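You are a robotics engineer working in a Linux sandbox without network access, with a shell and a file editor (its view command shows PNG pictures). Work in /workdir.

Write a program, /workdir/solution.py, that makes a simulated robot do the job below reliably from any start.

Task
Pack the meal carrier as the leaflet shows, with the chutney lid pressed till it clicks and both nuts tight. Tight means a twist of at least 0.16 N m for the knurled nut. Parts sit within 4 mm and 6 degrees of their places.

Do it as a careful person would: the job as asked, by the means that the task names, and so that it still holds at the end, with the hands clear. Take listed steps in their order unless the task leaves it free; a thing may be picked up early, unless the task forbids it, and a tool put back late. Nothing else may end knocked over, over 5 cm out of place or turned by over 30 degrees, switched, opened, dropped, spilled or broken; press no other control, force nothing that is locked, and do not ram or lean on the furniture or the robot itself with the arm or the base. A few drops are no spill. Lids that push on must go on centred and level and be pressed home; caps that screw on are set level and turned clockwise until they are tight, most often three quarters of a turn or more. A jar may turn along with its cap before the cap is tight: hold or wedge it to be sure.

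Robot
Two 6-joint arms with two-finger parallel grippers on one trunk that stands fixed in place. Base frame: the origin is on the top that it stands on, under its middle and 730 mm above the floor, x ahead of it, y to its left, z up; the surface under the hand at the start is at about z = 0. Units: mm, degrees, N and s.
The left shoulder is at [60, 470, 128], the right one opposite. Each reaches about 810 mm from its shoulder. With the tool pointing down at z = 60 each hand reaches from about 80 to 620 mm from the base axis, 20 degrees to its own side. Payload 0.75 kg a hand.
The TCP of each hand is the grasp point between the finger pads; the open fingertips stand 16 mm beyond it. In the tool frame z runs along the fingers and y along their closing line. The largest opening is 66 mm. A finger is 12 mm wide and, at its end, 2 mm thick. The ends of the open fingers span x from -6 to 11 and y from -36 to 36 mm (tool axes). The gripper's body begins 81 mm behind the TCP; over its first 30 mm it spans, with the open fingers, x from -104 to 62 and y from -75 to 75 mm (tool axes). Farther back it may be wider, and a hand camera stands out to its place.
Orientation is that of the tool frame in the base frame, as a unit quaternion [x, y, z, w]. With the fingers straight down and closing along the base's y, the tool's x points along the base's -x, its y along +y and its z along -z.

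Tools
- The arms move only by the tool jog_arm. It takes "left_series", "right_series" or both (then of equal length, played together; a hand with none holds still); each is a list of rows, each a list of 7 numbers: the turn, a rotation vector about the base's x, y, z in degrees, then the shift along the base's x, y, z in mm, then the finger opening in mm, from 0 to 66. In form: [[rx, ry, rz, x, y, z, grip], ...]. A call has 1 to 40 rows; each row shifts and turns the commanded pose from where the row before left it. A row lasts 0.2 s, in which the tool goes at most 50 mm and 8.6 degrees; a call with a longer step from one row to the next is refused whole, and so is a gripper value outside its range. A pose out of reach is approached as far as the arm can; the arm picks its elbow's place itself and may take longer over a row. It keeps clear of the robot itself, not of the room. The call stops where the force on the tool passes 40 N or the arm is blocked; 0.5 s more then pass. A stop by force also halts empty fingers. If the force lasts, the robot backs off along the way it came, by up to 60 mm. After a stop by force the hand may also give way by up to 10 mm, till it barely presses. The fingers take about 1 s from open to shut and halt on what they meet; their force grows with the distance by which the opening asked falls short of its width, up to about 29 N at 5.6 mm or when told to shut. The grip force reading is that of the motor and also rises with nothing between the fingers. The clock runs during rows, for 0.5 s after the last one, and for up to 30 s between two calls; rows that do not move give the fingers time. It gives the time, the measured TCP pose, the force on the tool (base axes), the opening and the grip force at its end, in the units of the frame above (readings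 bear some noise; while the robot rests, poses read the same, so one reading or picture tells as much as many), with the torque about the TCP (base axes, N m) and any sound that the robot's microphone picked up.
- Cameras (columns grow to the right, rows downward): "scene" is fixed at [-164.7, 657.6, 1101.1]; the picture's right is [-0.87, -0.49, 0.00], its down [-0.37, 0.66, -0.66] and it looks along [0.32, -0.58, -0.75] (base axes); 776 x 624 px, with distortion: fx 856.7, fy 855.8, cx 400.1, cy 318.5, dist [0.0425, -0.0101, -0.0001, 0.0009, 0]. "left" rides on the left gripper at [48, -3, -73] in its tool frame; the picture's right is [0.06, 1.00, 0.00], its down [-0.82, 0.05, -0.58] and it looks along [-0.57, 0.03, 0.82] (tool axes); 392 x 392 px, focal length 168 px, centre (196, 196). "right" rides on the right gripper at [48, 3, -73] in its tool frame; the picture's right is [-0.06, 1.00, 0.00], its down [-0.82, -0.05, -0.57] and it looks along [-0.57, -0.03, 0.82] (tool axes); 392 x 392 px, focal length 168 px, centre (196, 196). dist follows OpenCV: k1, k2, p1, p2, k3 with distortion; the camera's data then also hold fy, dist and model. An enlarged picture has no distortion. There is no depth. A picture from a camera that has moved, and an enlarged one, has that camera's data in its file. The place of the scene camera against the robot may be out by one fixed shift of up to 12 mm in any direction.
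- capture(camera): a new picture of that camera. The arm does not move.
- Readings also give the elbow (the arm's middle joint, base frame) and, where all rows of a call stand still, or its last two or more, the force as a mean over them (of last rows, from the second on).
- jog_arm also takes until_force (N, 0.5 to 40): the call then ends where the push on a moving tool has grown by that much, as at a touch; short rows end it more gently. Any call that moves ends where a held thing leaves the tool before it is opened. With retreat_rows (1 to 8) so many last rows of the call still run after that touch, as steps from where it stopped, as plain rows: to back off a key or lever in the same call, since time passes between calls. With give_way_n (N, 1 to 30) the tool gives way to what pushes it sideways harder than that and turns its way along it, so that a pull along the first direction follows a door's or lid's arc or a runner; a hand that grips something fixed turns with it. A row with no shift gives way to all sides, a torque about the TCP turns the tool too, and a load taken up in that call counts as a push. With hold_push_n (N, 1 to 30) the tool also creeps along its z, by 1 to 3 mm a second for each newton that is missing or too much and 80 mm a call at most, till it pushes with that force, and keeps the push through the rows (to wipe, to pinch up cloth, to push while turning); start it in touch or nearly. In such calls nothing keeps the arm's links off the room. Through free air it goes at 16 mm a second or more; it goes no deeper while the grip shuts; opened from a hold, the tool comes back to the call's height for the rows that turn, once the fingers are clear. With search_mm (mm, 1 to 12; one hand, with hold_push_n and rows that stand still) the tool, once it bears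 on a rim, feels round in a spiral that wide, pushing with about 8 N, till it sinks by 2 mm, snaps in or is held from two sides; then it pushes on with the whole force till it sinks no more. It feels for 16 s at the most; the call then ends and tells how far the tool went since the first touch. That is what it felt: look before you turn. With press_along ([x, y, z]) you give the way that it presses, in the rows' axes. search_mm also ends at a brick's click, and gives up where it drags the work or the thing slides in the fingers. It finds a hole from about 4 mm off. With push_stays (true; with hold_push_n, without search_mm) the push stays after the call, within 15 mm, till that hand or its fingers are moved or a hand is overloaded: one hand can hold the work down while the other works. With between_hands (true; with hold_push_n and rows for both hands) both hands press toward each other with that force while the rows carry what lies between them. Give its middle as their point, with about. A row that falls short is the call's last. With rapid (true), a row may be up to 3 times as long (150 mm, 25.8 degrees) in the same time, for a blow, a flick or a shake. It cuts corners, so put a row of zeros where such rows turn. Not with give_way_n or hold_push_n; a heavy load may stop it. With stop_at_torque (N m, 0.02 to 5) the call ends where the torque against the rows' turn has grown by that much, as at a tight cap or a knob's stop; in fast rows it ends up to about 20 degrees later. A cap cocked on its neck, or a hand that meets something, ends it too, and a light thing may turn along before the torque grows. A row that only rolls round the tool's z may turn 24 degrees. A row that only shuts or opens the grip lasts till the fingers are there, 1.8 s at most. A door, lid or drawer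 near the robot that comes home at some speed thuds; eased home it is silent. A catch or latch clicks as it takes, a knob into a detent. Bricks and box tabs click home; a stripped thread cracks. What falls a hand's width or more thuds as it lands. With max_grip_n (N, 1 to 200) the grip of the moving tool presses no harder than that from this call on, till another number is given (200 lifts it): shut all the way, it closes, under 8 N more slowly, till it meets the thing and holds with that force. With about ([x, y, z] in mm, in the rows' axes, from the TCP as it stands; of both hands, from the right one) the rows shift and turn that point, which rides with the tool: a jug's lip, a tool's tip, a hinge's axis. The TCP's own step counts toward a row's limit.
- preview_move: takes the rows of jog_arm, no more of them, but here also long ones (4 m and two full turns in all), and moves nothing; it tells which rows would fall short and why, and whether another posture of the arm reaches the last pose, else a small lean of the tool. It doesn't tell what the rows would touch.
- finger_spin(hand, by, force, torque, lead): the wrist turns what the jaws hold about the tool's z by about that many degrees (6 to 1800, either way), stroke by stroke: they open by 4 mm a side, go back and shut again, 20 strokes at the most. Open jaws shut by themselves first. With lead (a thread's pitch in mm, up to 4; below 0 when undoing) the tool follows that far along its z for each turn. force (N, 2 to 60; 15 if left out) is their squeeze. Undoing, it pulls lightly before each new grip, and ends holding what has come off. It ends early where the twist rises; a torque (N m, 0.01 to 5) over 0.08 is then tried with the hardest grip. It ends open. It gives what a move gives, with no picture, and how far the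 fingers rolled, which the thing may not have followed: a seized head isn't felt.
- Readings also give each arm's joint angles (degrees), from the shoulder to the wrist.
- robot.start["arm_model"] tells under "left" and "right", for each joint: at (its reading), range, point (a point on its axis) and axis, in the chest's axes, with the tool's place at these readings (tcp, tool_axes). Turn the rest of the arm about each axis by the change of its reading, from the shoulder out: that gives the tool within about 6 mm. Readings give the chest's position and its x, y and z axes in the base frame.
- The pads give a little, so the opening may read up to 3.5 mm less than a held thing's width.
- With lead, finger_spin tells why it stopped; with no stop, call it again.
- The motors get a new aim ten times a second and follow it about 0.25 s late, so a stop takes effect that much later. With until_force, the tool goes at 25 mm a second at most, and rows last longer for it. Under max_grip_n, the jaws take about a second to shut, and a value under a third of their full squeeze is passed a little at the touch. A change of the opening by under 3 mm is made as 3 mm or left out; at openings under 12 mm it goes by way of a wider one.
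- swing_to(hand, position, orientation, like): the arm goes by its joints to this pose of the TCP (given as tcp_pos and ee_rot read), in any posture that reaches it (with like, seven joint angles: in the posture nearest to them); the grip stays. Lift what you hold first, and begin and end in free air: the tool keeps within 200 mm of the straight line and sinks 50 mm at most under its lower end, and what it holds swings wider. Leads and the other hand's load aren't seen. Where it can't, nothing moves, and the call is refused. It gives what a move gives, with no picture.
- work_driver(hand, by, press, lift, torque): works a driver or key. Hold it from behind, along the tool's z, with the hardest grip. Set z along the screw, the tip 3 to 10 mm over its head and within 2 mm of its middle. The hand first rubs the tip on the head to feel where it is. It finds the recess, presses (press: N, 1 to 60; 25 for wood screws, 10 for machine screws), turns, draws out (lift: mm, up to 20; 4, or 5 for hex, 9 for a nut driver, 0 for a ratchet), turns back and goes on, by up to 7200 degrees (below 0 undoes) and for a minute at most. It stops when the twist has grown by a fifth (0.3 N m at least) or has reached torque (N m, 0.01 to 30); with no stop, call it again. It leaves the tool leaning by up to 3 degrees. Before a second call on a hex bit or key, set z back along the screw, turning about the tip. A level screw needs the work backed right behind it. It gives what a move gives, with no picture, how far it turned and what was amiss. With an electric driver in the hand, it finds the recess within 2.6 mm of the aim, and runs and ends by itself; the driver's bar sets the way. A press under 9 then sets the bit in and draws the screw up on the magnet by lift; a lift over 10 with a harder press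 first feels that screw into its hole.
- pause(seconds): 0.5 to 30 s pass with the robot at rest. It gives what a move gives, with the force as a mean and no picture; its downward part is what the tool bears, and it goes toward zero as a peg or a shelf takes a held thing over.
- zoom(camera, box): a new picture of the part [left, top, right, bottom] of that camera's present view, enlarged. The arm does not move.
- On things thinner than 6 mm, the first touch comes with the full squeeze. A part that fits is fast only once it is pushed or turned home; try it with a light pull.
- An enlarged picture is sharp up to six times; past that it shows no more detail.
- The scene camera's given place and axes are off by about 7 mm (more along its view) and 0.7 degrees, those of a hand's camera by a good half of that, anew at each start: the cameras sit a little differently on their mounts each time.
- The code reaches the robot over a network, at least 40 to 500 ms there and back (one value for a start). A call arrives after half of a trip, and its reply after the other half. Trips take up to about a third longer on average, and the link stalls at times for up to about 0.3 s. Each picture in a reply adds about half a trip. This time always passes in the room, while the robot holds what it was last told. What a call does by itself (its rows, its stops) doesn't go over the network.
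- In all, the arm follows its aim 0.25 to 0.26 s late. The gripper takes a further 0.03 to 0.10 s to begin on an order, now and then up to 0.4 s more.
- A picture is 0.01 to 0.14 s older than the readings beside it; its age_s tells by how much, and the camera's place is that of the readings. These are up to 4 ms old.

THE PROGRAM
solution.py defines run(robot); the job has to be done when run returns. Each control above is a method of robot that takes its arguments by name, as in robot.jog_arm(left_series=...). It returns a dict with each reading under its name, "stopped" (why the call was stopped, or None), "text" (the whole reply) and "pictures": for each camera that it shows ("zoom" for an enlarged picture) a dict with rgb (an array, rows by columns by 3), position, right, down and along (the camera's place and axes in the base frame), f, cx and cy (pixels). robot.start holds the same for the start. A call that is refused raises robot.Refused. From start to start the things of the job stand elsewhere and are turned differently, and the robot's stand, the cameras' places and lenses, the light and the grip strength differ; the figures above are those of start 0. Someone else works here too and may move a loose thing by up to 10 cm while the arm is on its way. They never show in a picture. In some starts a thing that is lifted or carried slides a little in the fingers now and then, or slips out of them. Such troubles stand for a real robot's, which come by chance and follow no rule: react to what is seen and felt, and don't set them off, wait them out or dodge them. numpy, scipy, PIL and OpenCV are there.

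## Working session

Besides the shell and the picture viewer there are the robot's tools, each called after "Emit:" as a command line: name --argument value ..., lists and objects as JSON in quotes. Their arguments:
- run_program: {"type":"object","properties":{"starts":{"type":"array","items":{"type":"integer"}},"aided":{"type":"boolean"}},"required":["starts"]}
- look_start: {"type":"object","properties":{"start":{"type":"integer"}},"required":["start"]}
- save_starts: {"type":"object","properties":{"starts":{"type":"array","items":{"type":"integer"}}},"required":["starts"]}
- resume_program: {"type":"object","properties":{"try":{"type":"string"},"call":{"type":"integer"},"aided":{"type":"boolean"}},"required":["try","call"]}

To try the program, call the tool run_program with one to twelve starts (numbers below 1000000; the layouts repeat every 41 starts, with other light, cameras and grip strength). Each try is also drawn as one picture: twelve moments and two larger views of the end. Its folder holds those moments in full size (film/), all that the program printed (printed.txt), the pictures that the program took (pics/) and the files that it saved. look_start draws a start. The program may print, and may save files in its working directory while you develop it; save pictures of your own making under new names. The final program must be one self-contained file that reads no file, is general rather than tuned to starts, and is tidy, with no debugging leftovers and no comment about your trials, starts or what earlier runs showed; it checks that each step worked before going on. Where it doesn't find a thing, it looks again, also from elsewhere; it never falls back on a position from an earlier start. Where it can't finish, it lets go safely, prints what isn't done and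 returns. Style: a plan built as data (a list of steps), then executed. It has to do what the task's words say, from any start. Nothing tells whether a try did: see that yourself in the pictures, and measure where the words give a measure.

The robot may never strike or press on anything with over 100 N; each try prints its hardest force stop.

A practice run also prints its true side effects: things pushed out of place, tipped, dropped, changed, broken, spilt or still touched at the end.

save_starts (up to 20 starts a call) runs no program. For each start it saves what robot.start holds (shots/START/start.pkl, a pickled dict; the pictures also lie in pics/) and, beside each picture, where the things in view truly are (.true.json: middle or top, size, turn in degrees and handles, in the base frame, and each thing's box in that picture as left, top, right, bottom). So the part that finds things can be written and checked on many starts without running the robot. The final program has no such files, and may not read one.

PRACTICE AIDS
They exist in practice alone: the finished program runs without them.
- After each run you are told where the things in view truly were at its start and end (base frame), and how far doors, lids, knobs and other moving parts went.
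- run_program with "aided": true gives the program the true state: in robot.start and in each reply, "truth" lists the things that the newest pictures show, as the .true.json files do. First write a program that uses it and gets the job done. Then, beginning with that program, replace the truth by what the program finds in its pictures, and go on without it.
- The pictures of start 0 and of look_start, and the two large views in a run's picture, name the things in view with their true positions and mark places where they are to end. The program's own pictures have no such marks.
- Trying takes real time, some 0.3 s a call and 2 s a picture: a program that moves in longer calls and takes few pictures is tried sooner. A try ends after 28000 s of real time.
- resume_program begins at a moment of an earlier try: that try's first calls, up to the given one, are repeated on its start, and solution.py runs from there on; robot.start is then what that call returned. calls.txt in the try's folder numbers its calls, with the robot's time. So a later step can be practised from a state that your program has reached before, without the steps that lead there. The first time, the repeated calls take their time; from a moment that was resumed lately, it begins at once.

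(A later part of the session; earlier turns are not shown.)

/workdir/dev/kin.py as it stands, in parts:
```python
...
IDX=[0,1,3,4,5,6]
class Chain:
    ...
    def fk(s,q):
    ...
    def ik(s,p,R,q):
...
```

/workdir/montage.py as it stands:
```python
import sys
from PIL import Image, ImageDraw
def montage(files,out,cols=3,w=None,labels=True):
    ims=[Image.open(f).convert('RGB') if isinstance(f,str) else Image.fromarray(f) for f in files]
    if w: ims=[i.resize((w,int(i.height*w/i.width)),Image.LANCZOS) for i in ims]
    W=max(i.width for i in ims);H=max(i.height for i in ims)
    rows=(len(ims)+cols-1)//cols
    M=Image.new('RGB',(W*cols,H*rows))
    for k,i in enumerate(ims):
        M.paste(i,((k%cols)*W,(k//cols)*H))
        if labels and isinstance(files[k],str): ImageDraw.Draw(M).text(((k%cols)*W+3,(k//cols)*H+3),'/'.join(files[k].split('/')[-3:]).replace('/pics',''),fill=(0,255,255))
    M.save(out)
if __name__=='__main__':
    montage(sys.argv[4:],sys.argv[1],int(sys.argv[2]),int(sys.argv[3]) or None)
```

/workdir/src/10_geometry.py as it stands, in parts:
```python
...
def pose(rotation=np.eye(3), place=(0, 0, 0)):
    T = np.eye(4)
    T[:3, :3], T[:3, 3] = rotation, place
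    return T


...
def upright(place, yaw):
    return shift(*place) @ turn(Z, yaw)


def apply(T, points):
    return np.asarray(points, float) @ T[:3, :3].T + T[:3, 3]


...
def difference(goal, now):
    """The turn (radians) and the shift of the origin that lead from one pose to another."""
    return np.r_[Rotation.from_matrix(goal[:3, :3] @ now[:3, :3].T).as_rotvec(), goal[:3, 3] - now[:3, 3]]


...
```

```bash
cd /workdir; cat src/30_vision.py; cat dev/lib.py dev/base0.py dev/kin.py dev/armerr.py
```

```text
# ---------------------------------------------------------------- fitting the parts' edges to pictures

class View:
    """A picture and the place of its camera (x right, y down, z along its view)."""

    def __init__(self, picture, place, hand=None):
        self.rgb, self.pose, self.hand = picture["rgb"], place, hand
        self.focal, self.centre = picture["f"], np.array([picture["cx"], picture["cy"]])
        self.size = np.array(self.rgb.shape[1::-1])
        self.image = 16 * np.sqrt(self.rgb.astype(np.float32) + 4)
        self.clear = np.ones(self.rgb.shape[:2], np.uint8)
        self.maps = {}
        smooth = cv2.GaussianBlur(self.image, (0, 0), 0.8)
        self.gx, self.gy = (cv2.Sobel(smooth, -1, *order, ksize=1) / 2 for order in ((1, 0), (0, 1)))
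        self.grain = max(1.0, float(np.percentile(np.sqrt((self.gx ** 2 + self.gy ** 2).sum(2)), 30)))

    @property
    def eye(self):
        return self.pose[:3, 3]

    def project(self, points):
        local = apply(inv(self.pose), points)
        return local[..., :2] / np.maximum(local[..., 2:], 1.0) * self.focal + self.centre, local[..., 2]

    def shows(self, pixels, border=3):
        inside = ((pixels > border) & (pixels < self.size - border)).all(-1)
        at = np.clip(pixels, 0, self.size - 1).astype(int)
        return inside & (self.clear[at[..., 1], at[..., 0]] > 0)

    def edge_map(self, blur):
        """Thinned edges as (cos, sin) of twice their direction, spread out by blur pixels."""
        if 0 not in self.maps:
            xx, yy, xy = (self.gx ** 2).sum(2), (self.gy ** 2).sum(2), (self.gx * self.gy).sum(2)
            power, double = np.hypot(xx - yy, 2 * xy), np.arctan2(2 * xy, xx - yy)
            v, u = np.indices(power.shape, np.float32)
            du, dv = np.cos(double / 2), np.sin(double / 2)
            crest = np.all([power >= cv2.remap(power, u + s * du, v + s * dv, cv2.INTER_LINEAR) for s in (1, -1)], 0)
            weight = crest * self.clear * power / (power + (3 * self.grain) ** 2)
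            self.maps[0] = np.dstack([weight * np.cos(double), weight * np.sin(double)]).astype(np.float32)
        if blur not in self.maps:
            self.maps[blur] = cv2.GaussianBlur(self.maps[0], (0, 0), blur) * np.float32(2.5 * blur)
        return self.maps[blur]

    def edge_score(self, pixels, normals, blur):
        """How well each row of pixels lies on edges that have these normals, summed over the row."""
        double = np.c_[normals[:, 0] ** 2 - normals[:, 1] ** 2, 2 * normals[:, 0] * normals[:, 1]]
        found = cv2.remap(self.edge_map(blur), (pixels - 0.5).astype(np.float32), None, cv2.INTER_LINEAR)
        return found.reshape(len(pixels), -1) @ double.astype(np.float32).ravel()

    def nearest_edges(self, pixels, normals, reach):
        """For each pixel, the offset along its normal to the likeliest edge, and that edge's weight."""
        steps = np.arange(-2 * reach - 2.5, 2 * reach + 2.6, 0.5)
        line = pixels[:, None] + steps[None, :, None] * normals[:, None] - 0.5
        tangents = normals[:, None, ::-1] * [-1, 1]
        profile = np.mean([cv2.remap(self.image, (line + k * tangents).astype(np.float32), None, cv2.INTER_LINEAR,
                                     borderMode=cv2.BORDER_REPLICATE) for k in (-1.2, 0, 1.2)], axis=0)
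        slope = 2 * norm(gaussian_filter1d(profile, 1.1, axis=1, order=1), axis=2)
        before, here, after = slope[:, 2:-4], slope[:, 3:-3], slope[:, 4:-2]
        strength = here ** 2 / (here ** 2 + (3 * self.grain) ** 2) * ((here >= before) & (here > after))
        best = (strength * np.sqrt(here) * np.exp(-0.5 * (steps[3:-3] / reach) ** 2)).argmax(1)
        pick = np.arange(len(best)), best
        bend = np.minimum(before[pick] - 2 * here[pick] + after[pick], -1e-6)
        return steps[3:-3][best] + np.clip(0.25 * (before[pick] - after[pick]) / bend, -0.3, 0.3), strength[pick]


class Freedom:
    """A way in which some parts or views may be off together: turns about origin and shifts, with their spread."""

    def __init__(self, bodies, origin, degrees=0.0, mm=0.0, axes=np.eye(3)):
        spread = np.r_[np.radians(np.broadcast_to(degrees, 3)), np.broadcast_to(mm, 3)]
        self.bodies, self.origin = list(bodies), np.array(origin, float)
        self.basis = (np.kron(np.eye(2), axes) * spread)[:, spread > 0]


def sliding(bodies, degrees, mm):
    """The freedom of things that stand on the table."""
    return Freedom(bodies, bodies[0].pose[:3, 3], (0, 0, degrees), (mm, mm, 0))


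class Fit:
    """Moves parts and views within their freedoms until the parts' edges lie on those in the pictures."""

    def __init__(self, views, parts, freedoms, screens=()):
        self.views, self.parts, self.freedoms, self.screens = views, parts, freedoms, [*parts, *screens]
        ends = np.cumsum([f.basis.shape[1] for f in freedoms])
        self.slices = [slice(end - f.basis.shape[1], end) for f, end in zip(freedoms, ends)]
        self.first = {body: body.pose for f in freedoms for body in f.bodies}
        self.state = np.zeros(ends[-1])
        self.information = np.eye(ends[-1])
        self.support, self.count = {}, {}

    def place(self, state):
        self.state = state
        for body, first in self.first.items():
            body.pose = first
        for freedom, part in zip(self.freedoms, self.slices):
            motion = twist(freedom.basis @ state[part], freedom.origin)
            for body in freedom.bodies:
                body.pose = motion @ body.pose

    def samples(self, spacing=3.0):
        """Per view and part: its visible edge pixels, their normals, and how the state moves them."""
        for view in self.views:
            for part in self.parts:
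                step = spacing * norm(part.pose[:3, 3] + 15 * Z - view.eye) / view.focal
                points, tangents = part.edges(view.eye, step)
                pixels, depth = view.project(points)
                ahead = view.project(points + 0.01 * tangents)[0] - pixels
                keep = view.shows(pixels) & (depth > 15) & (norm(ahead, axis=1) * depth > 0.002 * view.focal)
                for screen in self.screens:
                    keep[keep] = ~screen.hides(points[keep], view.eye)
                if keep.sum() < 4:
                    continue
                points, pixels, depth, ahead = points[keep], pixels[keep], depth[keep], ahead[keep]
                rays = (pixels - view.centre) / view.focal
                by_point = (view.pose[:3, :2].T - rays[:, :, None] * view.pose[:3, 2]) * (view.focal / depth)[:, None, None]
                by_state = np.zeros((len(points), 2, len(self.state)))
                for freedom, columns in zip(self.freedoms, self.slices):
                    sign = (part in freedom.bodies) - (view in freedom.bodies)
                    by_twist = np.concatenate([np.cross((points - freedom.origin)[:, None], by_point), by_point], 2)
                    by_state[:, :, columns] = sign * by_twist @ freedom.basis
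                yield view, part, pixels, ahead[:, ::-1] * [-1, 1] / norm(ahead, axis=1)[:, None], by_state

    def search(self, tries=2500):
        """Tries many states, narrowing in on the best; for errors beyond the reach of refine."""
        rng = np.random.default_rng(0)
        samples = list(self.samples(5.0))
        if not samples:
            return self
        moves = np.vstack([s[4].reshape(-1, len(self.state)) for s in samples])
        gains, axes = np.linalg.eigh(moves.T @ moves / len(moves) * 2)
        gains = np.sqrt(np.maximum(gains, 1e-9))
        blurs = [b for b in (12, 8, 5, 3, 2, 1.3, 1) if b < max(gains.max() / 3, 2.1)]
        states = rng.normal(size=(tries, len(gains))) * 1.2 * np.minimum(1, gains / blurs[0]) @ axes.T
        for blur in blurs:
            score = -1.5 * ((states + self.state) ** 2).sum(1)
            for view, _, pixels, normals, by_state in samples:
                moved = pixels + (states @ by_state.reshape(-1, len(gains)).T).reshape(tries, -1, 2)
                score += view.edge_score(moved, normals, blur)
            best = states[np.argsort(-score)[:tries // 25]]
            jitter = rng.normal(size=states.shape) * np.minimum(0.5, 0.8 * blur / gains) @ axes.T
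            jitter[:len(best)] = 0
            states = np.tile(best, (25, 1)) + jitter
        self.place(self.state + best[0])
        return self

    def refine(self, reaches=(2.0, 1.5, 1.0, 1.0, 0.8)):
        for reach in reaches:
            self.information, pull = np.eye(len(self.state)), -self.state
            self.support, self.count = {}, {}
            for view, part, pixels, normals, by_state in self.samples():
                offset, weight = view.nearest_edges(pixels, normals, reach)
                self.support[view, part] = float(np.mean((abs(offset) < 1) * weight))
                self.count[view, part] = len(offset)
                weight = weight / (1 + (offset / (0.7 * reach)) ** 2) ** 2 / reach ** 2
                slope = np.einsum("ni,nik->nk", normals, by_state)
                self.information = self.information + slope.T @ (weight[:, None] * slope)
                pull = pull + slope.T @ (weight * offset)
            self.place(self.state + np.linalg.solve(self.information, pull))
        return self

    def quality(self, part=None, view=None):
        """The share of the visible edges that were found in the pictures."""
        keys = [key for key in self.count if view in (None, key[0]) and part in (None, key[1])]
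        return sum(self.support[key] * self.count[key] for key in keys) / (sum(self.count[key] for key in keys) + 3)


def camera_pose(picture):
    axes = np.c_[picture["right"], picture["down"], picture["along"]]
    return pose(Rotation.from_matrix(axes).as_matrix(), picture["position"])


class Fingers:
    """The straight outlines of a hand's two fingers, as its own camera sees them (tool frame)."""

    TIP = ((8.4, -0.35, 16), (-1.2, -0.35, 16))
    INNER = ((-1.2, -0.35, 16), (-17.8, 4.2, -30))
    OUTER = ((8.4, 1.2, 16), (18.1, 20.0, -30))

    def __init__(self, opening, place=np.eye(4)):
        self.opening, self.pose = opening, place

    def spread(self, points, side):
        return (np.array(points, float) + [0, self.opening / 2, 0]) * [1, side, 1]

    def edges(self, eye=None, step=None):
        lines = [(self.spread(line, side), count) for side in (1, -1)
                 for line, count in ((self.TIP, 8), (self.INNER, 25), (self.OUTER, 25))]
        points = np.vstack([a + np.linspace(0.1, 0.9, n)[:, None] * (b - a) for (a, b), n in lines])
        tangents = np.vstack([np.tile((b - a) / norm(b - a), (n, 1)) for (a, b), n in lines])
        return apply(self.pose, points), tangents @ self.pose[:3, :3].T

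    def hides(self, points, eye):
        return np.zeros(len(points), bool)

    def mask(self, view):
        """Marks the pixels that the fingers cover in the hand's own picture."""
        blade = [*self.TIP, (8.4, 1.2, 16), (-27, 6, -75), (-27, 28, -75), (18.1, 20, -30), (22, 28, -48)]
        knuckle = [(15, 2, -25), (18, 20, -30), (29, 3, -44), (29, 27, -44), (25, 3, -60), (25, 27, -60), (-25, 6, -75)]
        for side in (1, -1):
            for corners in (blade, knuckle):
                pixels = view.project(apply(self.pose, self.spread(corners, side)))[0]
                hull = cv2.convexHull(np.clip(pixels, -20000, 20000).astype(np.int32))
                cv2.fillConvexPoly(view.clear, hull, 0)
        view.clear = cv2.erode(view.clear, np.ones((7, 7), np.uint8))


def find_mount(picture, nominal, opening):
    """Where a hand's camera truly sits on the tool, from its dark fingers against the lighter room."""
    view, fingers = View(picture, nominal), Fingers(opening)
    points, tangents = fingers.edges()
    pixels = view.project(points)[0]
    normals = (view.project(points + 0.01 * tangents)[0] - pixels)[:, ::-1] * [-1, 1]
    normals /= norm(normals, axis=1)[:, None]
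    for side, rows in zip((1, -1), np.split(np.arange(len(points)), 2)):
        inside = view.project(fingers.spread([(2, 6, -5)], side))[0]
        normals[rows] *= np.sign(((pixels[rows] - inside) * normals[rows]).sum(1))[:, None]
    light = np.log(cv2.GaussianBlur(picture["rgb"].max(2).astype(np.float32), (0, 0), 1) + 8)
    best = np.zeros(3)
    for step, reach in ((1.5, 12), (0.4, 5)):
        offsets = best + step * (np.indices([2 * reach + 1] * 3).reshape(3, -1).T - reach)
        moved = view.project(points - offsets[:, None])[0]
        outer, inner = (cv2.remap(light, (moved + k * normals).astype(np.float32), None, cv2.INTER_LINEAR,
                                  borderMode=cv2.BORDER_REPLICATE) for k in (2 + step, -2 - step))
        best = offsets[np.clip(outer - inner, -1, 1).sum(1).argmax()]
    view.pose = shift(*best) @ nominal
    fit = Fit([view], [fingers], [Freedom([view], view.eye, 0.25, 5)]).refine()
    return view.pose, fit.quality()


import glob,sys,pickle,os
_root='/workdir'
sys.path.insert(0,_root)
for _f in sorted(glob.glob(_root+'/src/*.py')): exec(compile(open(_f).read(),_f,'exec'))
from montage import montage
np.set_printoptions(precision=2,suppress=True,linewidth=200)
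KIND={'meal carrier frame':'frame','rice meal tin':'rice tin','lentil meal tin':'lentil tin','date meal tin':'date tin','meal carrier lid':'carrier lid','carrying handle':'handle','chutney pot':'chutney pot','chutney lid':'chutney lid','knurled nut':'nut','carrier spoon':'spoon'}
def true_parts(truth):
    out=[]
    for t in truth:
        if t['name'] not in KIND: continue
        T=upright([*t['centre'][:2],t['foot_top_z'][0]],t['yaw'])
        if 'frame' in t['name']: T=T@shift(y=13.6)
        out.append(Part(KIND[t['name']],place=T))
    return out
def overlay(view,parts,scale=1.5,screens=(),col=(0,255,0)):
    im=cv2.resize(view.rgb,None,fx=scale,fy=scale,interpolation=cv2.INTER_CUBIC)
    f=Fit([view],parts,[Freedom([view],view.eye,1,1)],screens)
    for _,_,px,_,_ in f.samples(4):
        for u in px: cv2.circle(im,(int((u[0]*scale-.5)*16),int((u[1]*scale-.5)*16)),9,col,-1,cv2.LINE_AA,4)
    return im
def tool_read(r,h): return pose(Rotation.from_quat(r[h+'_ee_rot']).as_matrix(),r[h+'_tcp_pos'])
import numpy as np, pickle
from scipy.spatial.transform import Rotation as Rot
np.set_printoptions(precision=2,suppress=True,linewidth=200)
DOWN=np.diag([-1.,1,-1])
def rot(ax,deg): 
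    ax=np.array(ax,float);return Rot.from_rotvec(ax/np.linalg.norm(ax)*np.radians(deg)).as_matrix()
def tool(yaw,pitch=0):
    return rot([0,0,1],yaw)@rot([0,1,0],-pitch)@DOWN
class Dev:
    def __init__(s,robot):
        s.r=robot;s.last=robot.start;s.log=[]
        s.p={h:np.array(s.last[h+'_tcp_pos']) for h in('left','right')}
        s.R={h:DOWN.copy() for h in s.p};s.g={h:66 for h in s.p}
    def move(s,h,p=None,R=None,g=None,step=35,**k):
        p=s.p[h] if p is None else np.array(p,float);R=s.R[h] if R is None else R
        if g is not None:s.g[h]=g
        rv=np.degrees(Rot.from_matrix(R@s.R[h].T).as_rotvec());d=p-s.p[h]
        n=int(max(1,np.ceil(np.linalg.norm(d)/step),np.ceil(np.linalg.norm(rv)/7)))
        rows=[list(rv/n)+list(d/n)+[s.g[h]]]*n
        s.last=s.r.jog_arm(**{h+'_series':rows},**k);s.p[h]=p;s.R[h]=R
        r=s.last
        print(h,p,'->',r[h+'_tcp_pos'],r[h+'_joint angles'],r[h+'_force'],r[h+'_gripper_width'],r['stopped'],[l for l in r['text'].split('\n') if not l.startswith(('left','right','chest','clock'))])
        return r
    def look(s,h,target,dist,yaw,pitch=0):
        R=tool(yaw,pitch);al=R@np.array([-.57,0,.82]);c=np.array(target)-al*dist
        return s.move(h,c-R@np.array([48,0,-73]),R)
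    def snap(s,tag,cam,box=None):
        r=s.r.capture(camera=cam) if box is None else s.r.zoom(camera=cam,box=[int(b) for b in box])
        pic=r['pictures'][cam if box is None else 'zoom']
        s.log.append(dict(tag=tag,cam=cam,box=box,pic=pic,read={k:v for k,v in s.last.items() if k!='pictures'},truth=r.get('truth')))
        return pic
    def save(s,f): pickle.dump(s.log,open(f,'wb'))
import numpy as np
from scipy.spatial.transform import Rotation as Rot
IDX=[0,1,3,4,5,6]
class Chain:
    def __init__(s,m,chest):
        s.q0=np.radians(np.array(m['at'])[IDX]); s.pt=np.array(m['point'])[IDX]+chest
        ax=np.array(m['axis'])[IDX]; s.ax=ax/np.linalg.norm(ax,axis=1)[:,None]
        s.p0=np.array(m['tcp'])+chest; s.R0=Rot.from_matrix(np.array(m['tool_axes']).T).as_matrix()
    def fk(s,q):
        R=np.eye(3);t=np.zeros(3);A=[];P=[]
        for j in range(6):
            A.append(R@s.ax[j]);P.append(R@s.pt[j]+t)
            Rj=Rot.from_rotvec(s.ax[j]*(q[j]-s.q0[j])).as_matrix()
            t=t+R@(s.pt[j]-Rj@s.pt[j]);R=R@Rj
        p=R@s.p0+t;A=np.array(A);P=np.array(P)
        J=np.vstack([np.cross(A,p-P).T,A.T])
        return p,R@s.R0,J
    def ik(s,p,R,q):
        q=q.copy()
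        for i in range(30):
            pc,Rc,J=s.fk(q)
            e=np.r_[p-pc,Rot.from_matrix(R@Rc.T).as_rotvec()]
            d=np.linalg.solve(J,e); q+=d*min(1,0.3/max(1e-9,abs(d).max()))
            if abs(d).max()<1e-7:break
        return q
import sys;sys.path.insert(0,'dev')
from lib import *
import time
for s in (1,2):
    L=pickle.load(open(f'runs/006_start{s}/exp4.pkl','rb'))
    T={}
    for e in L:
        for t in e['truth']: T.setdefault((t['name'],t['centre'][0]//60 if 'nut' in t['name'] else 0),t)
    parts=[p for p in true_parts(T.values()) if p.kind!='spoon']
    mount={}
    for e in L[:2]:
        h=e['cam'];M=inv(tool_read(e['read'],h))@camera_pose(e['pic']);mount[h]=(M,find_mount(e['pic'],M,66)[0])
    out=[];ims=[]
    for e in L[3:]:
        h=e['cam'];M,C=mount[h];read=camera_pose(e['pic'])@inv(M);v=View(e['pic'],read@C);Fingers(66,read).mask(v)
        f=Fit([v],parts,[Freedom([v],read[:3,3],3,6)]).search(5000).refine((3,2,1.5,1))
        f=Fit([v],parts,[Freedom([v],read[:3,3],3,6)]).refine()
        tr=v.pose@inv(C);d=difference(tr,read)
        if s==1: print(h[0],np.array(e['read'][h+'_joint angles'])[[0,1,3,4,5,6]].round(),read[:3,3].round(),np.degrees(d[:3]),d[3:].round(1),round(f.quality(),2))
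        out.append((h,e,read,v,f.quality()));ims.append(overlay(v,parts,1))
    pickle.dump((out,parts,mount),open(f'/tmp/armerr{s}.pkl','wb'))
    if s==1: montage(ims[::3][:12],'/tmp/m.png',4)
```

```bash
cd /workdir; ls /tmp/armerr* ; ls runs runs/006_start1; cat solution.py | sed -n 33,100p
cat > dev/armfit.py <<'E'
import sys;sys.path.insert(0,'dev')
from lib import *
from kin import *
from scipy.optimize import least_squares
for s in (1,2):
    out,parts,mount=pickle.load(open(f'/tmp/armerr{s}.pkl','rb'))
    st=pickle.load(open(f'shots/{s}/start.pkl','rb'))
    for h in('left','right'):
        ch=Chain(st['arm_model'][h],np.array([0,0,128.]))
        D=[(read,v.pose@inv(mount[h][1]),np.radians(np.array(e['read'][h+'_joint angles'])[IDX]),q) for hh,e,read,v,q in out if hh==h and q>0.55]
        rows=[];ys=[]
        for read,tr,q,ql in D:
            q=ch.ik(read[:3,3],read[:3,:3],q);p,R,J=ch.fk(q)
            d=difference(tr,read)
            Jt=np.vstack([J[3:],J[:3]])
            # gravity torques: unit loads at elbow, wrist, tcp
            tau=J[2]/500
            tau2=(J[:3]+np.cross(J[3:].T,-150*R[:,2]).T)[2]/500
            # mount residual
            Mm=np.zeros((6,6));Mm[:3,:3]=R;Mm[3:,3:]=R
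            rows.append((Jt,Jt*tau2,Mm,Jt*(q-np.mean([d_[2] for d_ in D],0))));ys.append(d)
        W=np.r_[[1/np.radians(.2)]*3,[1/1.]*3]
        for name,sel in (('offs',[0]),('offs+mount',[0,2]),('offs+sag',[0,1]),('offs+sag+mount',[0,1,2]),('offs+scale+mount',[0,3,2])):
            pri={0:[np.radians(3)]*6,1:[np.radians(2)]*6,2:[np.radians(.3)]*3+[1]*3,3:[0.02]*6}
            P=np.concatenate([pri[k] for k in sel])
            A=np.vstack([np.hstack([r[k] for k in sel])*W[:,None] for r in rows])*P;y=np.concatenate([y_*W for y_ in ys])
            x=np.linalg.solve(A.T@A+np.eye(len(P)),A.T@y);res=((y-A@x).reshape(-1,6)/W)
            print(s,h,len(D),name,'rms',np.degrees(res[:,:3].std(0)),res[:,3:].std(0),'|',np.degrees((x*P)[:6]),np.degrees((x*P)[6:12]) if sel[1:2] in([1],[3]) else '')
E
python dev/armfit.py
```

```text
/tmp/armerr1.pkl
/tmp/armerr2.pkl
runs:
002_start0
003_start0
004_start0
005_start13
005_start14
005_start18
006_start1
006_start2

runs/006_start1:
calls.txt
exp4.pkl
film
film.png
pics
printed.txt
solution.py
def run(robot):
    import builtins;builtins.print=lambda *a,**k:None
    d=Dev(robot)
    for h in('left','right','scene'): d.log.append(dict(tag='start',cam=h,pic=robot.start['pictures'][h],read={k:v for k,v in robot.start.items() if k!='pictures'},truth=robot.start['truth']))
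    d.move('left',[300,300,280])
    def go(h,p,yaw,pitch=0): d.move(h,p,tool(yaw,pitch));d.snap('p',h)
    for h,s in(('right',-1),('left',1)):
        c=-360 if s<0 else 240
        go(h,[300,c,260],0);go(h,[280,c,160],0);go(h,[300,c,160],0);go(h,[280,c,160],0);go(h,[280,c,170],0)
        go(h,[260,c,150],-s*90);go(h,[260,c,150],-s*135);go(h,[260,c,150],-s*90);go(h,[260,c,150],s*45);go(h,[400,c,180],0,-15);go(h,[200,c,150],0,20)
        o=-60 if s<0 else 0
        go(h,[220,o+s*100,230],-s*45);go(h,[220,o+s*30,200],0);go(h,[220,o+s*30,120],0);go(h,[220,o+s*30,200],0)
        go(h,[250,o+s*100,200],-s*60,25);go(h,[200,o+s*60,120],-s*20,25);go(h,[330,o+s*150,230],-s*90);go(h,[330,o+s*150,230],-s*130);go(h,[330,o+s*150,230],-s*90)
        d.move(h,[280,s*330,280],tool(0))
    d.save('exp4.pkl')
1 left 20 offs rms [0.22 0.3  0.19] [1.57 1.07 1.07] | [ 0.41  0.12 -0.23 -0.9   0.02 -2.39] 
1 left 20 offs+mount rms [0.1  0.3  0.15] [1.15 0.62 0.87] | [ 0.39  0.31 -0.23 -1.03 -0.22 -2.35] 
1 left 20 offs+sag rms [0.22 0.3  0.19] [1.57 1.06 0.97] | [ 0.41 -0.11 -0.71 -0.9   0.02 -2.39] [ 0.   -0.29 -0.83 -1.25 -1.24 -0.  ]
1 left 20 offs+sag+mount rms [0.1  0.3  0.15] [1.14 0.62 0.83] | [ 0.39  0.13 -0.2  -1.03 -0.2  -2.36] [ 0.   -0.22  0.05 -0.06 -0.91 -0.  ]
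1 left 20 offs+scale+mount rms [0.11 0.3  0.16] [1.04 0.58 0.83] | [ 0.41  0.31 -0.3  -1.05 -0.14 -2.34] [-0.14  0.29  0.14 -0.05 -0.12 -0.05]
1 right 20 offs rms [0.23 0.23 0.14] [1.14 1.67 1.86] | [ 0.6  -0.64  0.26  1.2  -1.31  3.38] 
1 right 20 offs+mount rms [0.18 0.21 0.14] [0.76 1.72 1.71] | [ 0.52 -0.44  0.39  1.28 -1.59  3.27] 
1 right 20 offs+sag rms [0.28 0.24 0.14] [1.08 1.64 1.45] | [ 0.59 -1.06  1.37  1.2  -1.29  3.37] [ 0.   -0.64  1.87 -2.83  1.03  0.  ]
1 right 20 offs+sag+mount rms [0.23 0.21 0.14] [0.74 1.67 1.43] | [ 0.52 -0.77  1.44  1.28 -1.55  3.26] [ 0.   -0.47  1.82 -2.28  1.8   0.  ]
1 right 20 offs+scale+mount rms [0.25 0.21 0.17] [0.87 1.17 1.5 ] | [ 0.46 -0.54  0.23  1.32 -1.32  3.18] [ 0.42  0.44  0.1  -0.93  0.07 -0.01]
2 left 20 offs rms [0.24 0.18 0.15] [0.74 1.05 1.  ] | [-0.33 -0.52 -0.32  1.75  0.02  5.27] 
2 left 20 offs+mount rms [0.22 0.19 0.12] [0.63 1.05 0.98] | [-0.3  -0.47 -0.2   1.67 -0.12  5.26] 
2 left 20 offs+sag rms [0.22 0.17 0.15] [0.7  1.02 1.03] | [-0.33 -0.49  0.36  1.75  0.02  5.26] [ 0.    0.04  1.16 -1.68  1.53 -0.  ]
2 left 20 offs+sag+mount rms [0.2  0.18 0.12] [0.6  1.02 1.02] | [-0.3  -0.41  0.57  1.66 -0.12  5.26] [ 0.    0.08  1.31 -1.49  1.71 -0.  ]
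2 left 20 offs+scale+mount rms [0.21 0.18 0.13] [0.7  0.76 1.03] | [-0.32 -0.5  -0.29  1.69  0.02  5.23] [ 0.35  0.02  0.05 -0.46  0.09  0.02]
2 right 20 offs rms [0.19 0.21 0.09] [0.89 0.99 0.95] | [ 0.05 -0.   -0.25  0.51  0.25  1.72] 
2 right 20 offs+mount rms [0.12 0.14 0.06] [0.38 0.44 0.8 ] | [-0.12  0.14 -0.22  0.66  0.03  1.52] 
2 right 20 offs+sag rms [0.21 0.2  0.08] [0.85 0.98 0.8 ] | [ 0.05 -0.19 -0.49  0.5   0.26  1.71] [ 0.   -0.27 -0.42 -2.35 -1.14 -0.  ]
2 right 20 offs+sag+mount rms [0.13 0.13 0.06] [0.36 0.45 0.73] | [-0.12  0.05 -0.45  0.66  0.05  1.52] [ 0.   -0.13 -0.37 -1.34 -0.36 -0.  ]
2 right 20 offs+scale+mount rms [0.13 0.11 0.06] [0.34 0.37 0.73] | [-0.1   0.12 -0.27  0.65  0.11  1.53] [-0.08  0.01 -0.09 -0.62 -0.28 -0.  ]
```

```bash
cd /workdir
python - <<'E'
import sys;sys.path.insert(0,'dev')
from lib import *
ims=[]
for s in (1,2):
    L=pickle.load(open(f'runs/006_start{s}/exp4.pkl','rb'))
    for i in (3,8,14,23,28,34): ims.append(L[i]['pic']['rgb'])
montage(ims,'/tmp/m.png',4)
st=pickle.load(open('shots/0/start.pkl','rb'))
print(st.keys());print(st['arm_model']['left']);print(st['text'][:1500])
E
```

```text
dict_keys(['stopped', 'text', 'clock', 'left_tcp_pos', 'left_ee_rot', 'left_force', 'left_ft_torque', 'left_gripper_width', 'left_grasp_force', 'left_joint angles', 'left_elbow', 'right_tcp_pos', 'right_ee_rot', 'right_force', 'right_ft_torque', 'right_gripper_width', 'right_grasp_force', 'right_joint angles', 'right_elbow', 'chest position', 'chest axes', 'pictures', 'arm_model'])
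{'at': [55.87, 39.72, 0.0, 31.44, 0.06, 109.84, 55.59], 'range': [[-175.0, 175.0], [-104.0, 70.0], [0.0, 0.0], [2.0, 178.0], [-175.0, 175.0], [-105.0, 126.0], [-175.0, 175.0]], 'point': [[60.0, 470.0, -48.0], [60.0, 470.0, 0.0], [60.0, 470.0, 0.0], [193.3, 273.4, 192.7], [299.5, 116.7, 257.3], [352.6, 38.3, 289.5], [351.4, 39.8, 184.8]], 'axis': [[0.0, 0.0, -1.0], [0.8278, 0.561, 0.0], [0.0, 0.0, 0.0], [0.8278, 0.561, 0.0], [-0.531, 0.7835, -0.3228], [0.828, 0.5607, -0.0011], [0.0108, -0.014, 0.9998]], 'slides': [False, False, False, False, False, False, False], 'tcp': [350.5, 41.1, 89.8], 'tool_axes': [[-0.9999, 0.0044, 0.01], [0.0046, 0.9999, 0.0139], [-0.01, 0.014, -0.9999]]}
clock: 0.0
left_tcp_pos: [350.5, 41.0, 217.7]
left_ee_rot: [0.003, 1.0, 0.007, -0.005]
left_force: [0.1, -0.2, 0.3]
left_ft_torque: [0.02, 0.02, -0.01]
left_gripper_width: 66.0
left_grasp_force: 0.2
left_joint angles: [55.9, 39.7, 0.0, 31.4, 0.1, 109.8, 55.6]
left_elbow: [193.1, 272.9, 320.9]
right_tcp_pos: [361.5, -362.2, 302.6]
right_ee_rot: [-0.001, 1.0, -0.003, -0.006]
right_force: [0.3, 0.0, 0.1]
right_ft_torque: [-0.03, 0.01, 0.02]
right_gripper_width: 66.0
right_grasp_force: 0.0
right_joint angles: [19.7, -5.3, 0.0, 81.8, -0.1, 104.4, 19.6]
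right_elbow: [89.0, -459.0, 431.9]
chest position: [0.1, -0.2, 127.8]
chest axes: [[1.0, -0.0002, 0.0], [0.0002, 1.0, 0.0], [0.0, 0.0, 1.0]]
```

View /tmp/m.png

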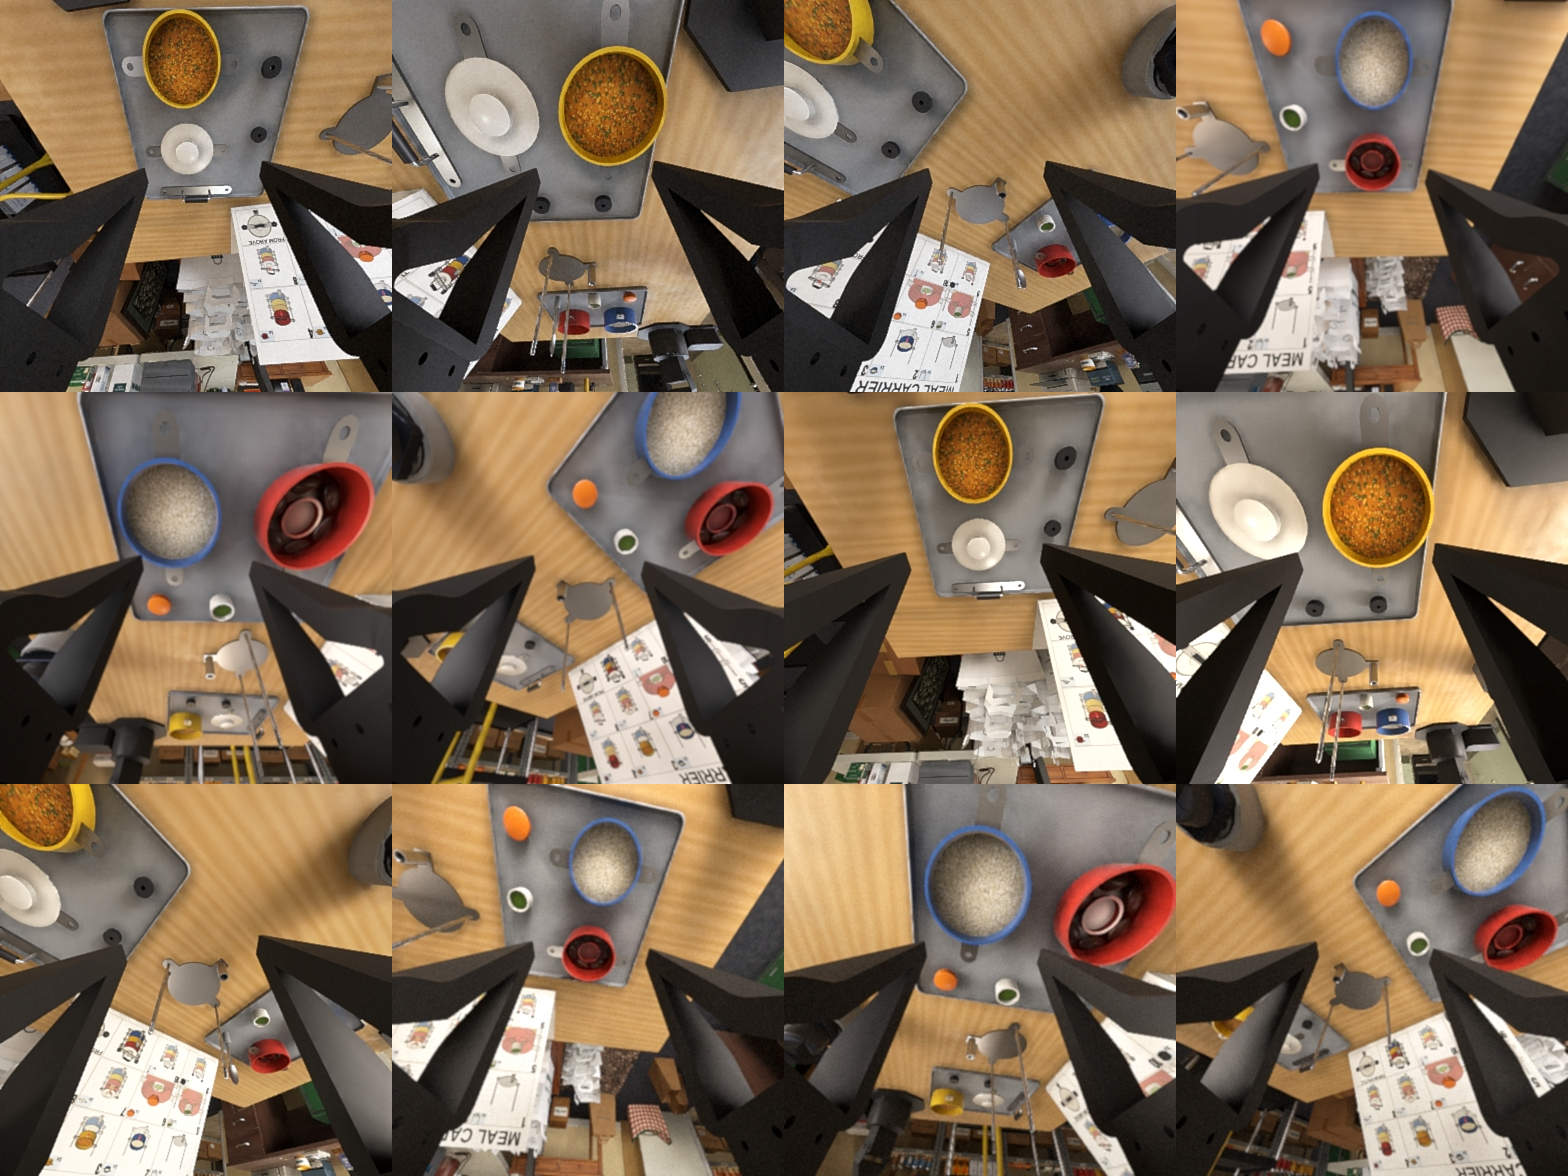

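View /workdir/start0/pics/000_scene.png

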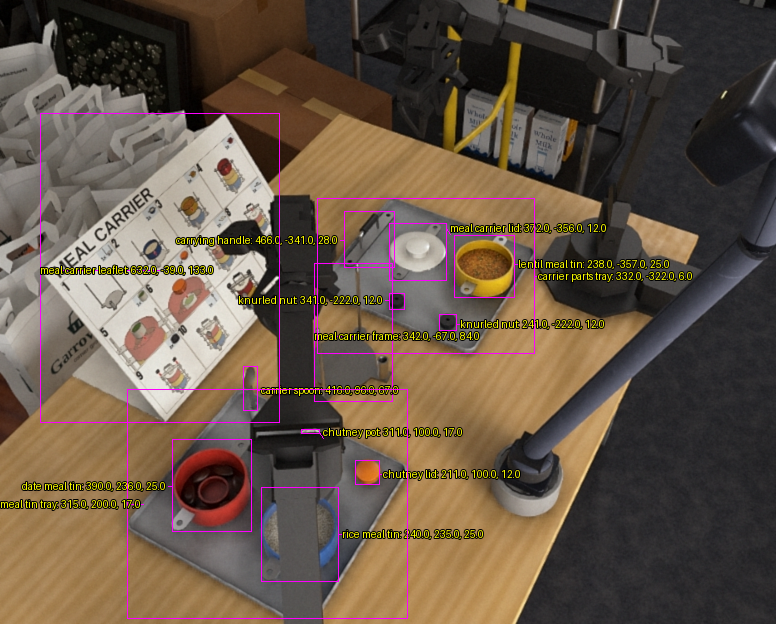

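```bash
cd /workdir; python - <<'E'
import sys;sys.path.insert(0,'dev')
from lib import *
import json
for s in range(20):
    T={}
    for f in glob.glob(f'shots/{s}/pics/*.true.json'):
        J=json.load(open(f))
        for t in (J if isinstance(J,list) else J.get('things',J)): T.setdefault(t['name'],t)
    o=[]
    for n,sg in(('meal tin tray',-1),('carrier parts tray',1)):
        if n not in T: o.append(None);continue
        t=T[n];P=upright([*t['centre'][:2],0],t['yaw'])
        c=apply(P,[(x,y,0) for x in(-140,140) for y in np.linspace(-155,155,50)])
        c=c[(c[:,0]>150)&(c[:,0]<320)]
        o.append(round(sg*(sg*c[:,1]).max()))
    f=T.get('meal carrier frame')
    st=pickle.load(open(f'shots/{s}/start.pkl','rb'))
    print(s,o,f and (f['centre'][:2],f['yaw']),st['left_tcp_pos'],st['right_tcp_pos'],st['left_joint angles'][3],st['arm_model']['left']['point'][1],st['chest position'])
print(T['carrier spoon'])
E
```

```text
0 [60, -182] ([342.0, -67.0], -83.0) [350.5, 41.0, 217.7] [361.5, -362.2, 302.6] 31.4 [60.0, 470.0, 0.0] [0.1, -0.2, 127.8]
1 [75, -188] ([352.0, -36.0], -86.0) [395.9, 469.1, 203.4] [274.0, -223.7, 320.8] 99.2 [60.0, 470.0, 0.0] [-0.0, -0.2, 127.9]
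2 [78, -183] ([339.0, -50.0], -98.0) [288.0, 2.2, 217.4] [281.4, -213.7, 295.0] 29.0 [60.0, 470.0, 0.0] [0.0, -0.1, 127.9]
3 [80, -194] ([353.0, -90.0], -86.0) [288.3, 7.5, 217.8] [295.0, -297.4, 321.6] 33.5 [60.0, 470.0, 0.0] [0.1, 0.2, 128.0]
4 [69, -197] ([363.0, -64.0], -66.0) [395.6, 470.8, 203.4] [274.7, -315.5, 344.9] 99.2 [60.0, 470.0, 0.0] [-0.2, -0.1, 128.1]
5 [67, -189] ([344.0, -87.0], -90.0) [288.1, 15.5, 218.1] [404.6, -385.0, 259.0] 38.9 [60.0, 470.0, 0.0] [-0.1, -0.0, 128.0]
6 [63, -193] ([360.0, -66.0], -91.0) [350.0, 42.6, 217.5] [329.8, -352.8, 245.4] 32.8 [60.0, 470.0, 0.0] [0.0, -0.1, 128.0]
7 [56, -198] ([356.0, -71.0], -99.0) [287.9, 17.4, 217.9] [385.1, -327.2, 253.3] 40.0 [60.0, 470.0, 0.0] [-0.1, -0.2, 127.9]
8 [68, -197] ([348.0, -49.0], -94.0) [288.8, 2.7, 217.9] [317.2, -272.6, 290.4] 29.1 [60.0, 470.0, 0.0] [0.1, -0.1, 128.1]
9 [120, -123] ([380.0, -5.0], -103.0) [345.0, 71.1, 218.1] [303.8, -179.4, 293.2] 49.5 [60.0, 470.0, 0.0] [-0.1, -0.0, 128.1]
10 [80, -198] ([338.0, -52.0], -105.0) [286.4, 33.1, 267.2] [308.1, -282.5, 281.1] 26.9 [60.0, 470.0, 0.0] [0.0, 0.1, 128.0]
11 [60, -197] ([344.0, -65.0], -97.0) [350.7, 41.2, 217.8] [280.0, -311.4, 312.0] 31.3 [60.0, 470.0, 0.0] [-0.0, -0.0, 128.0]
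12 [None, -179] ([380.0, -54.0], -101.0) [392.1, 616.7, 206.4] [277.9, -218.8, 316.0] 91.9 [60.0, 470.0, 0.0] [-0.1, -0.2, 128.0]
13 [68, -177] ([362.0, -55.0], -88.0) [349.6, 42.2, 218.1] [367.9, -347.5, 284.4] 32.5 [60.0, 470.0, 0.0] [-0.0, 0.1, 127.9]
14 [112, -127] ([350.0, -2.0], -84.0) [347.0, 63.5, 218.7] [295.3, -194.4, 303.0] 45.8 [60.0, 470.0, 0.0] [0.1, 0.1, 127.9]
15 [54, -176] ([352.0, -59.0], -84.0) [288.5, -4.6, 220.6] [296.1, -296.0, 330.1] 20.5 [60.0, 470.0, 0.0] [0.1, -0.1, 128.0]
16 [60, -199] ([354.0, -59.0], -74.0) [287.6, 25.2, 259.2] [314.0, -276.4, 333.6] 24.1 [60.0, 470.0, 0.0] [-0.1, -0.0, 127.9]
17 [56, -196] ([365.0, -76.0], -92.0) [396.8, 470.6, 293.3] [347.2, -325.3, 299.5] 80.4 [60.0, 470.0, 0.0] [-0.2, 0.2, 128.1]
18 [56, -196] ([376.0, -69.0], -70.0) [351.4, 30.1, 218.0] [307.7, -283.7, 326.0] 17.7 [60.0, 470.0, 0.0] [0.0, -0.1, 128.0]
19 [53, -194] ([357.0, -75.0], -87.0) [287.6, 17.8, 218.1] [284.8, -306.8, 321.2] 40.4 [60.0, 470.0, 0.0] [-0.1, 0.2, 127.7]
{'name': 'carrier spoon', 'centre': [437.0, 106.0, 67.0], 'size': [30.0, 8.0, 127.0], 'yaw': -86.0, 'tilt': 0, 'foot_top_z': [4.0, 131.0], 'box': [226, 357, 240, 408]}
```

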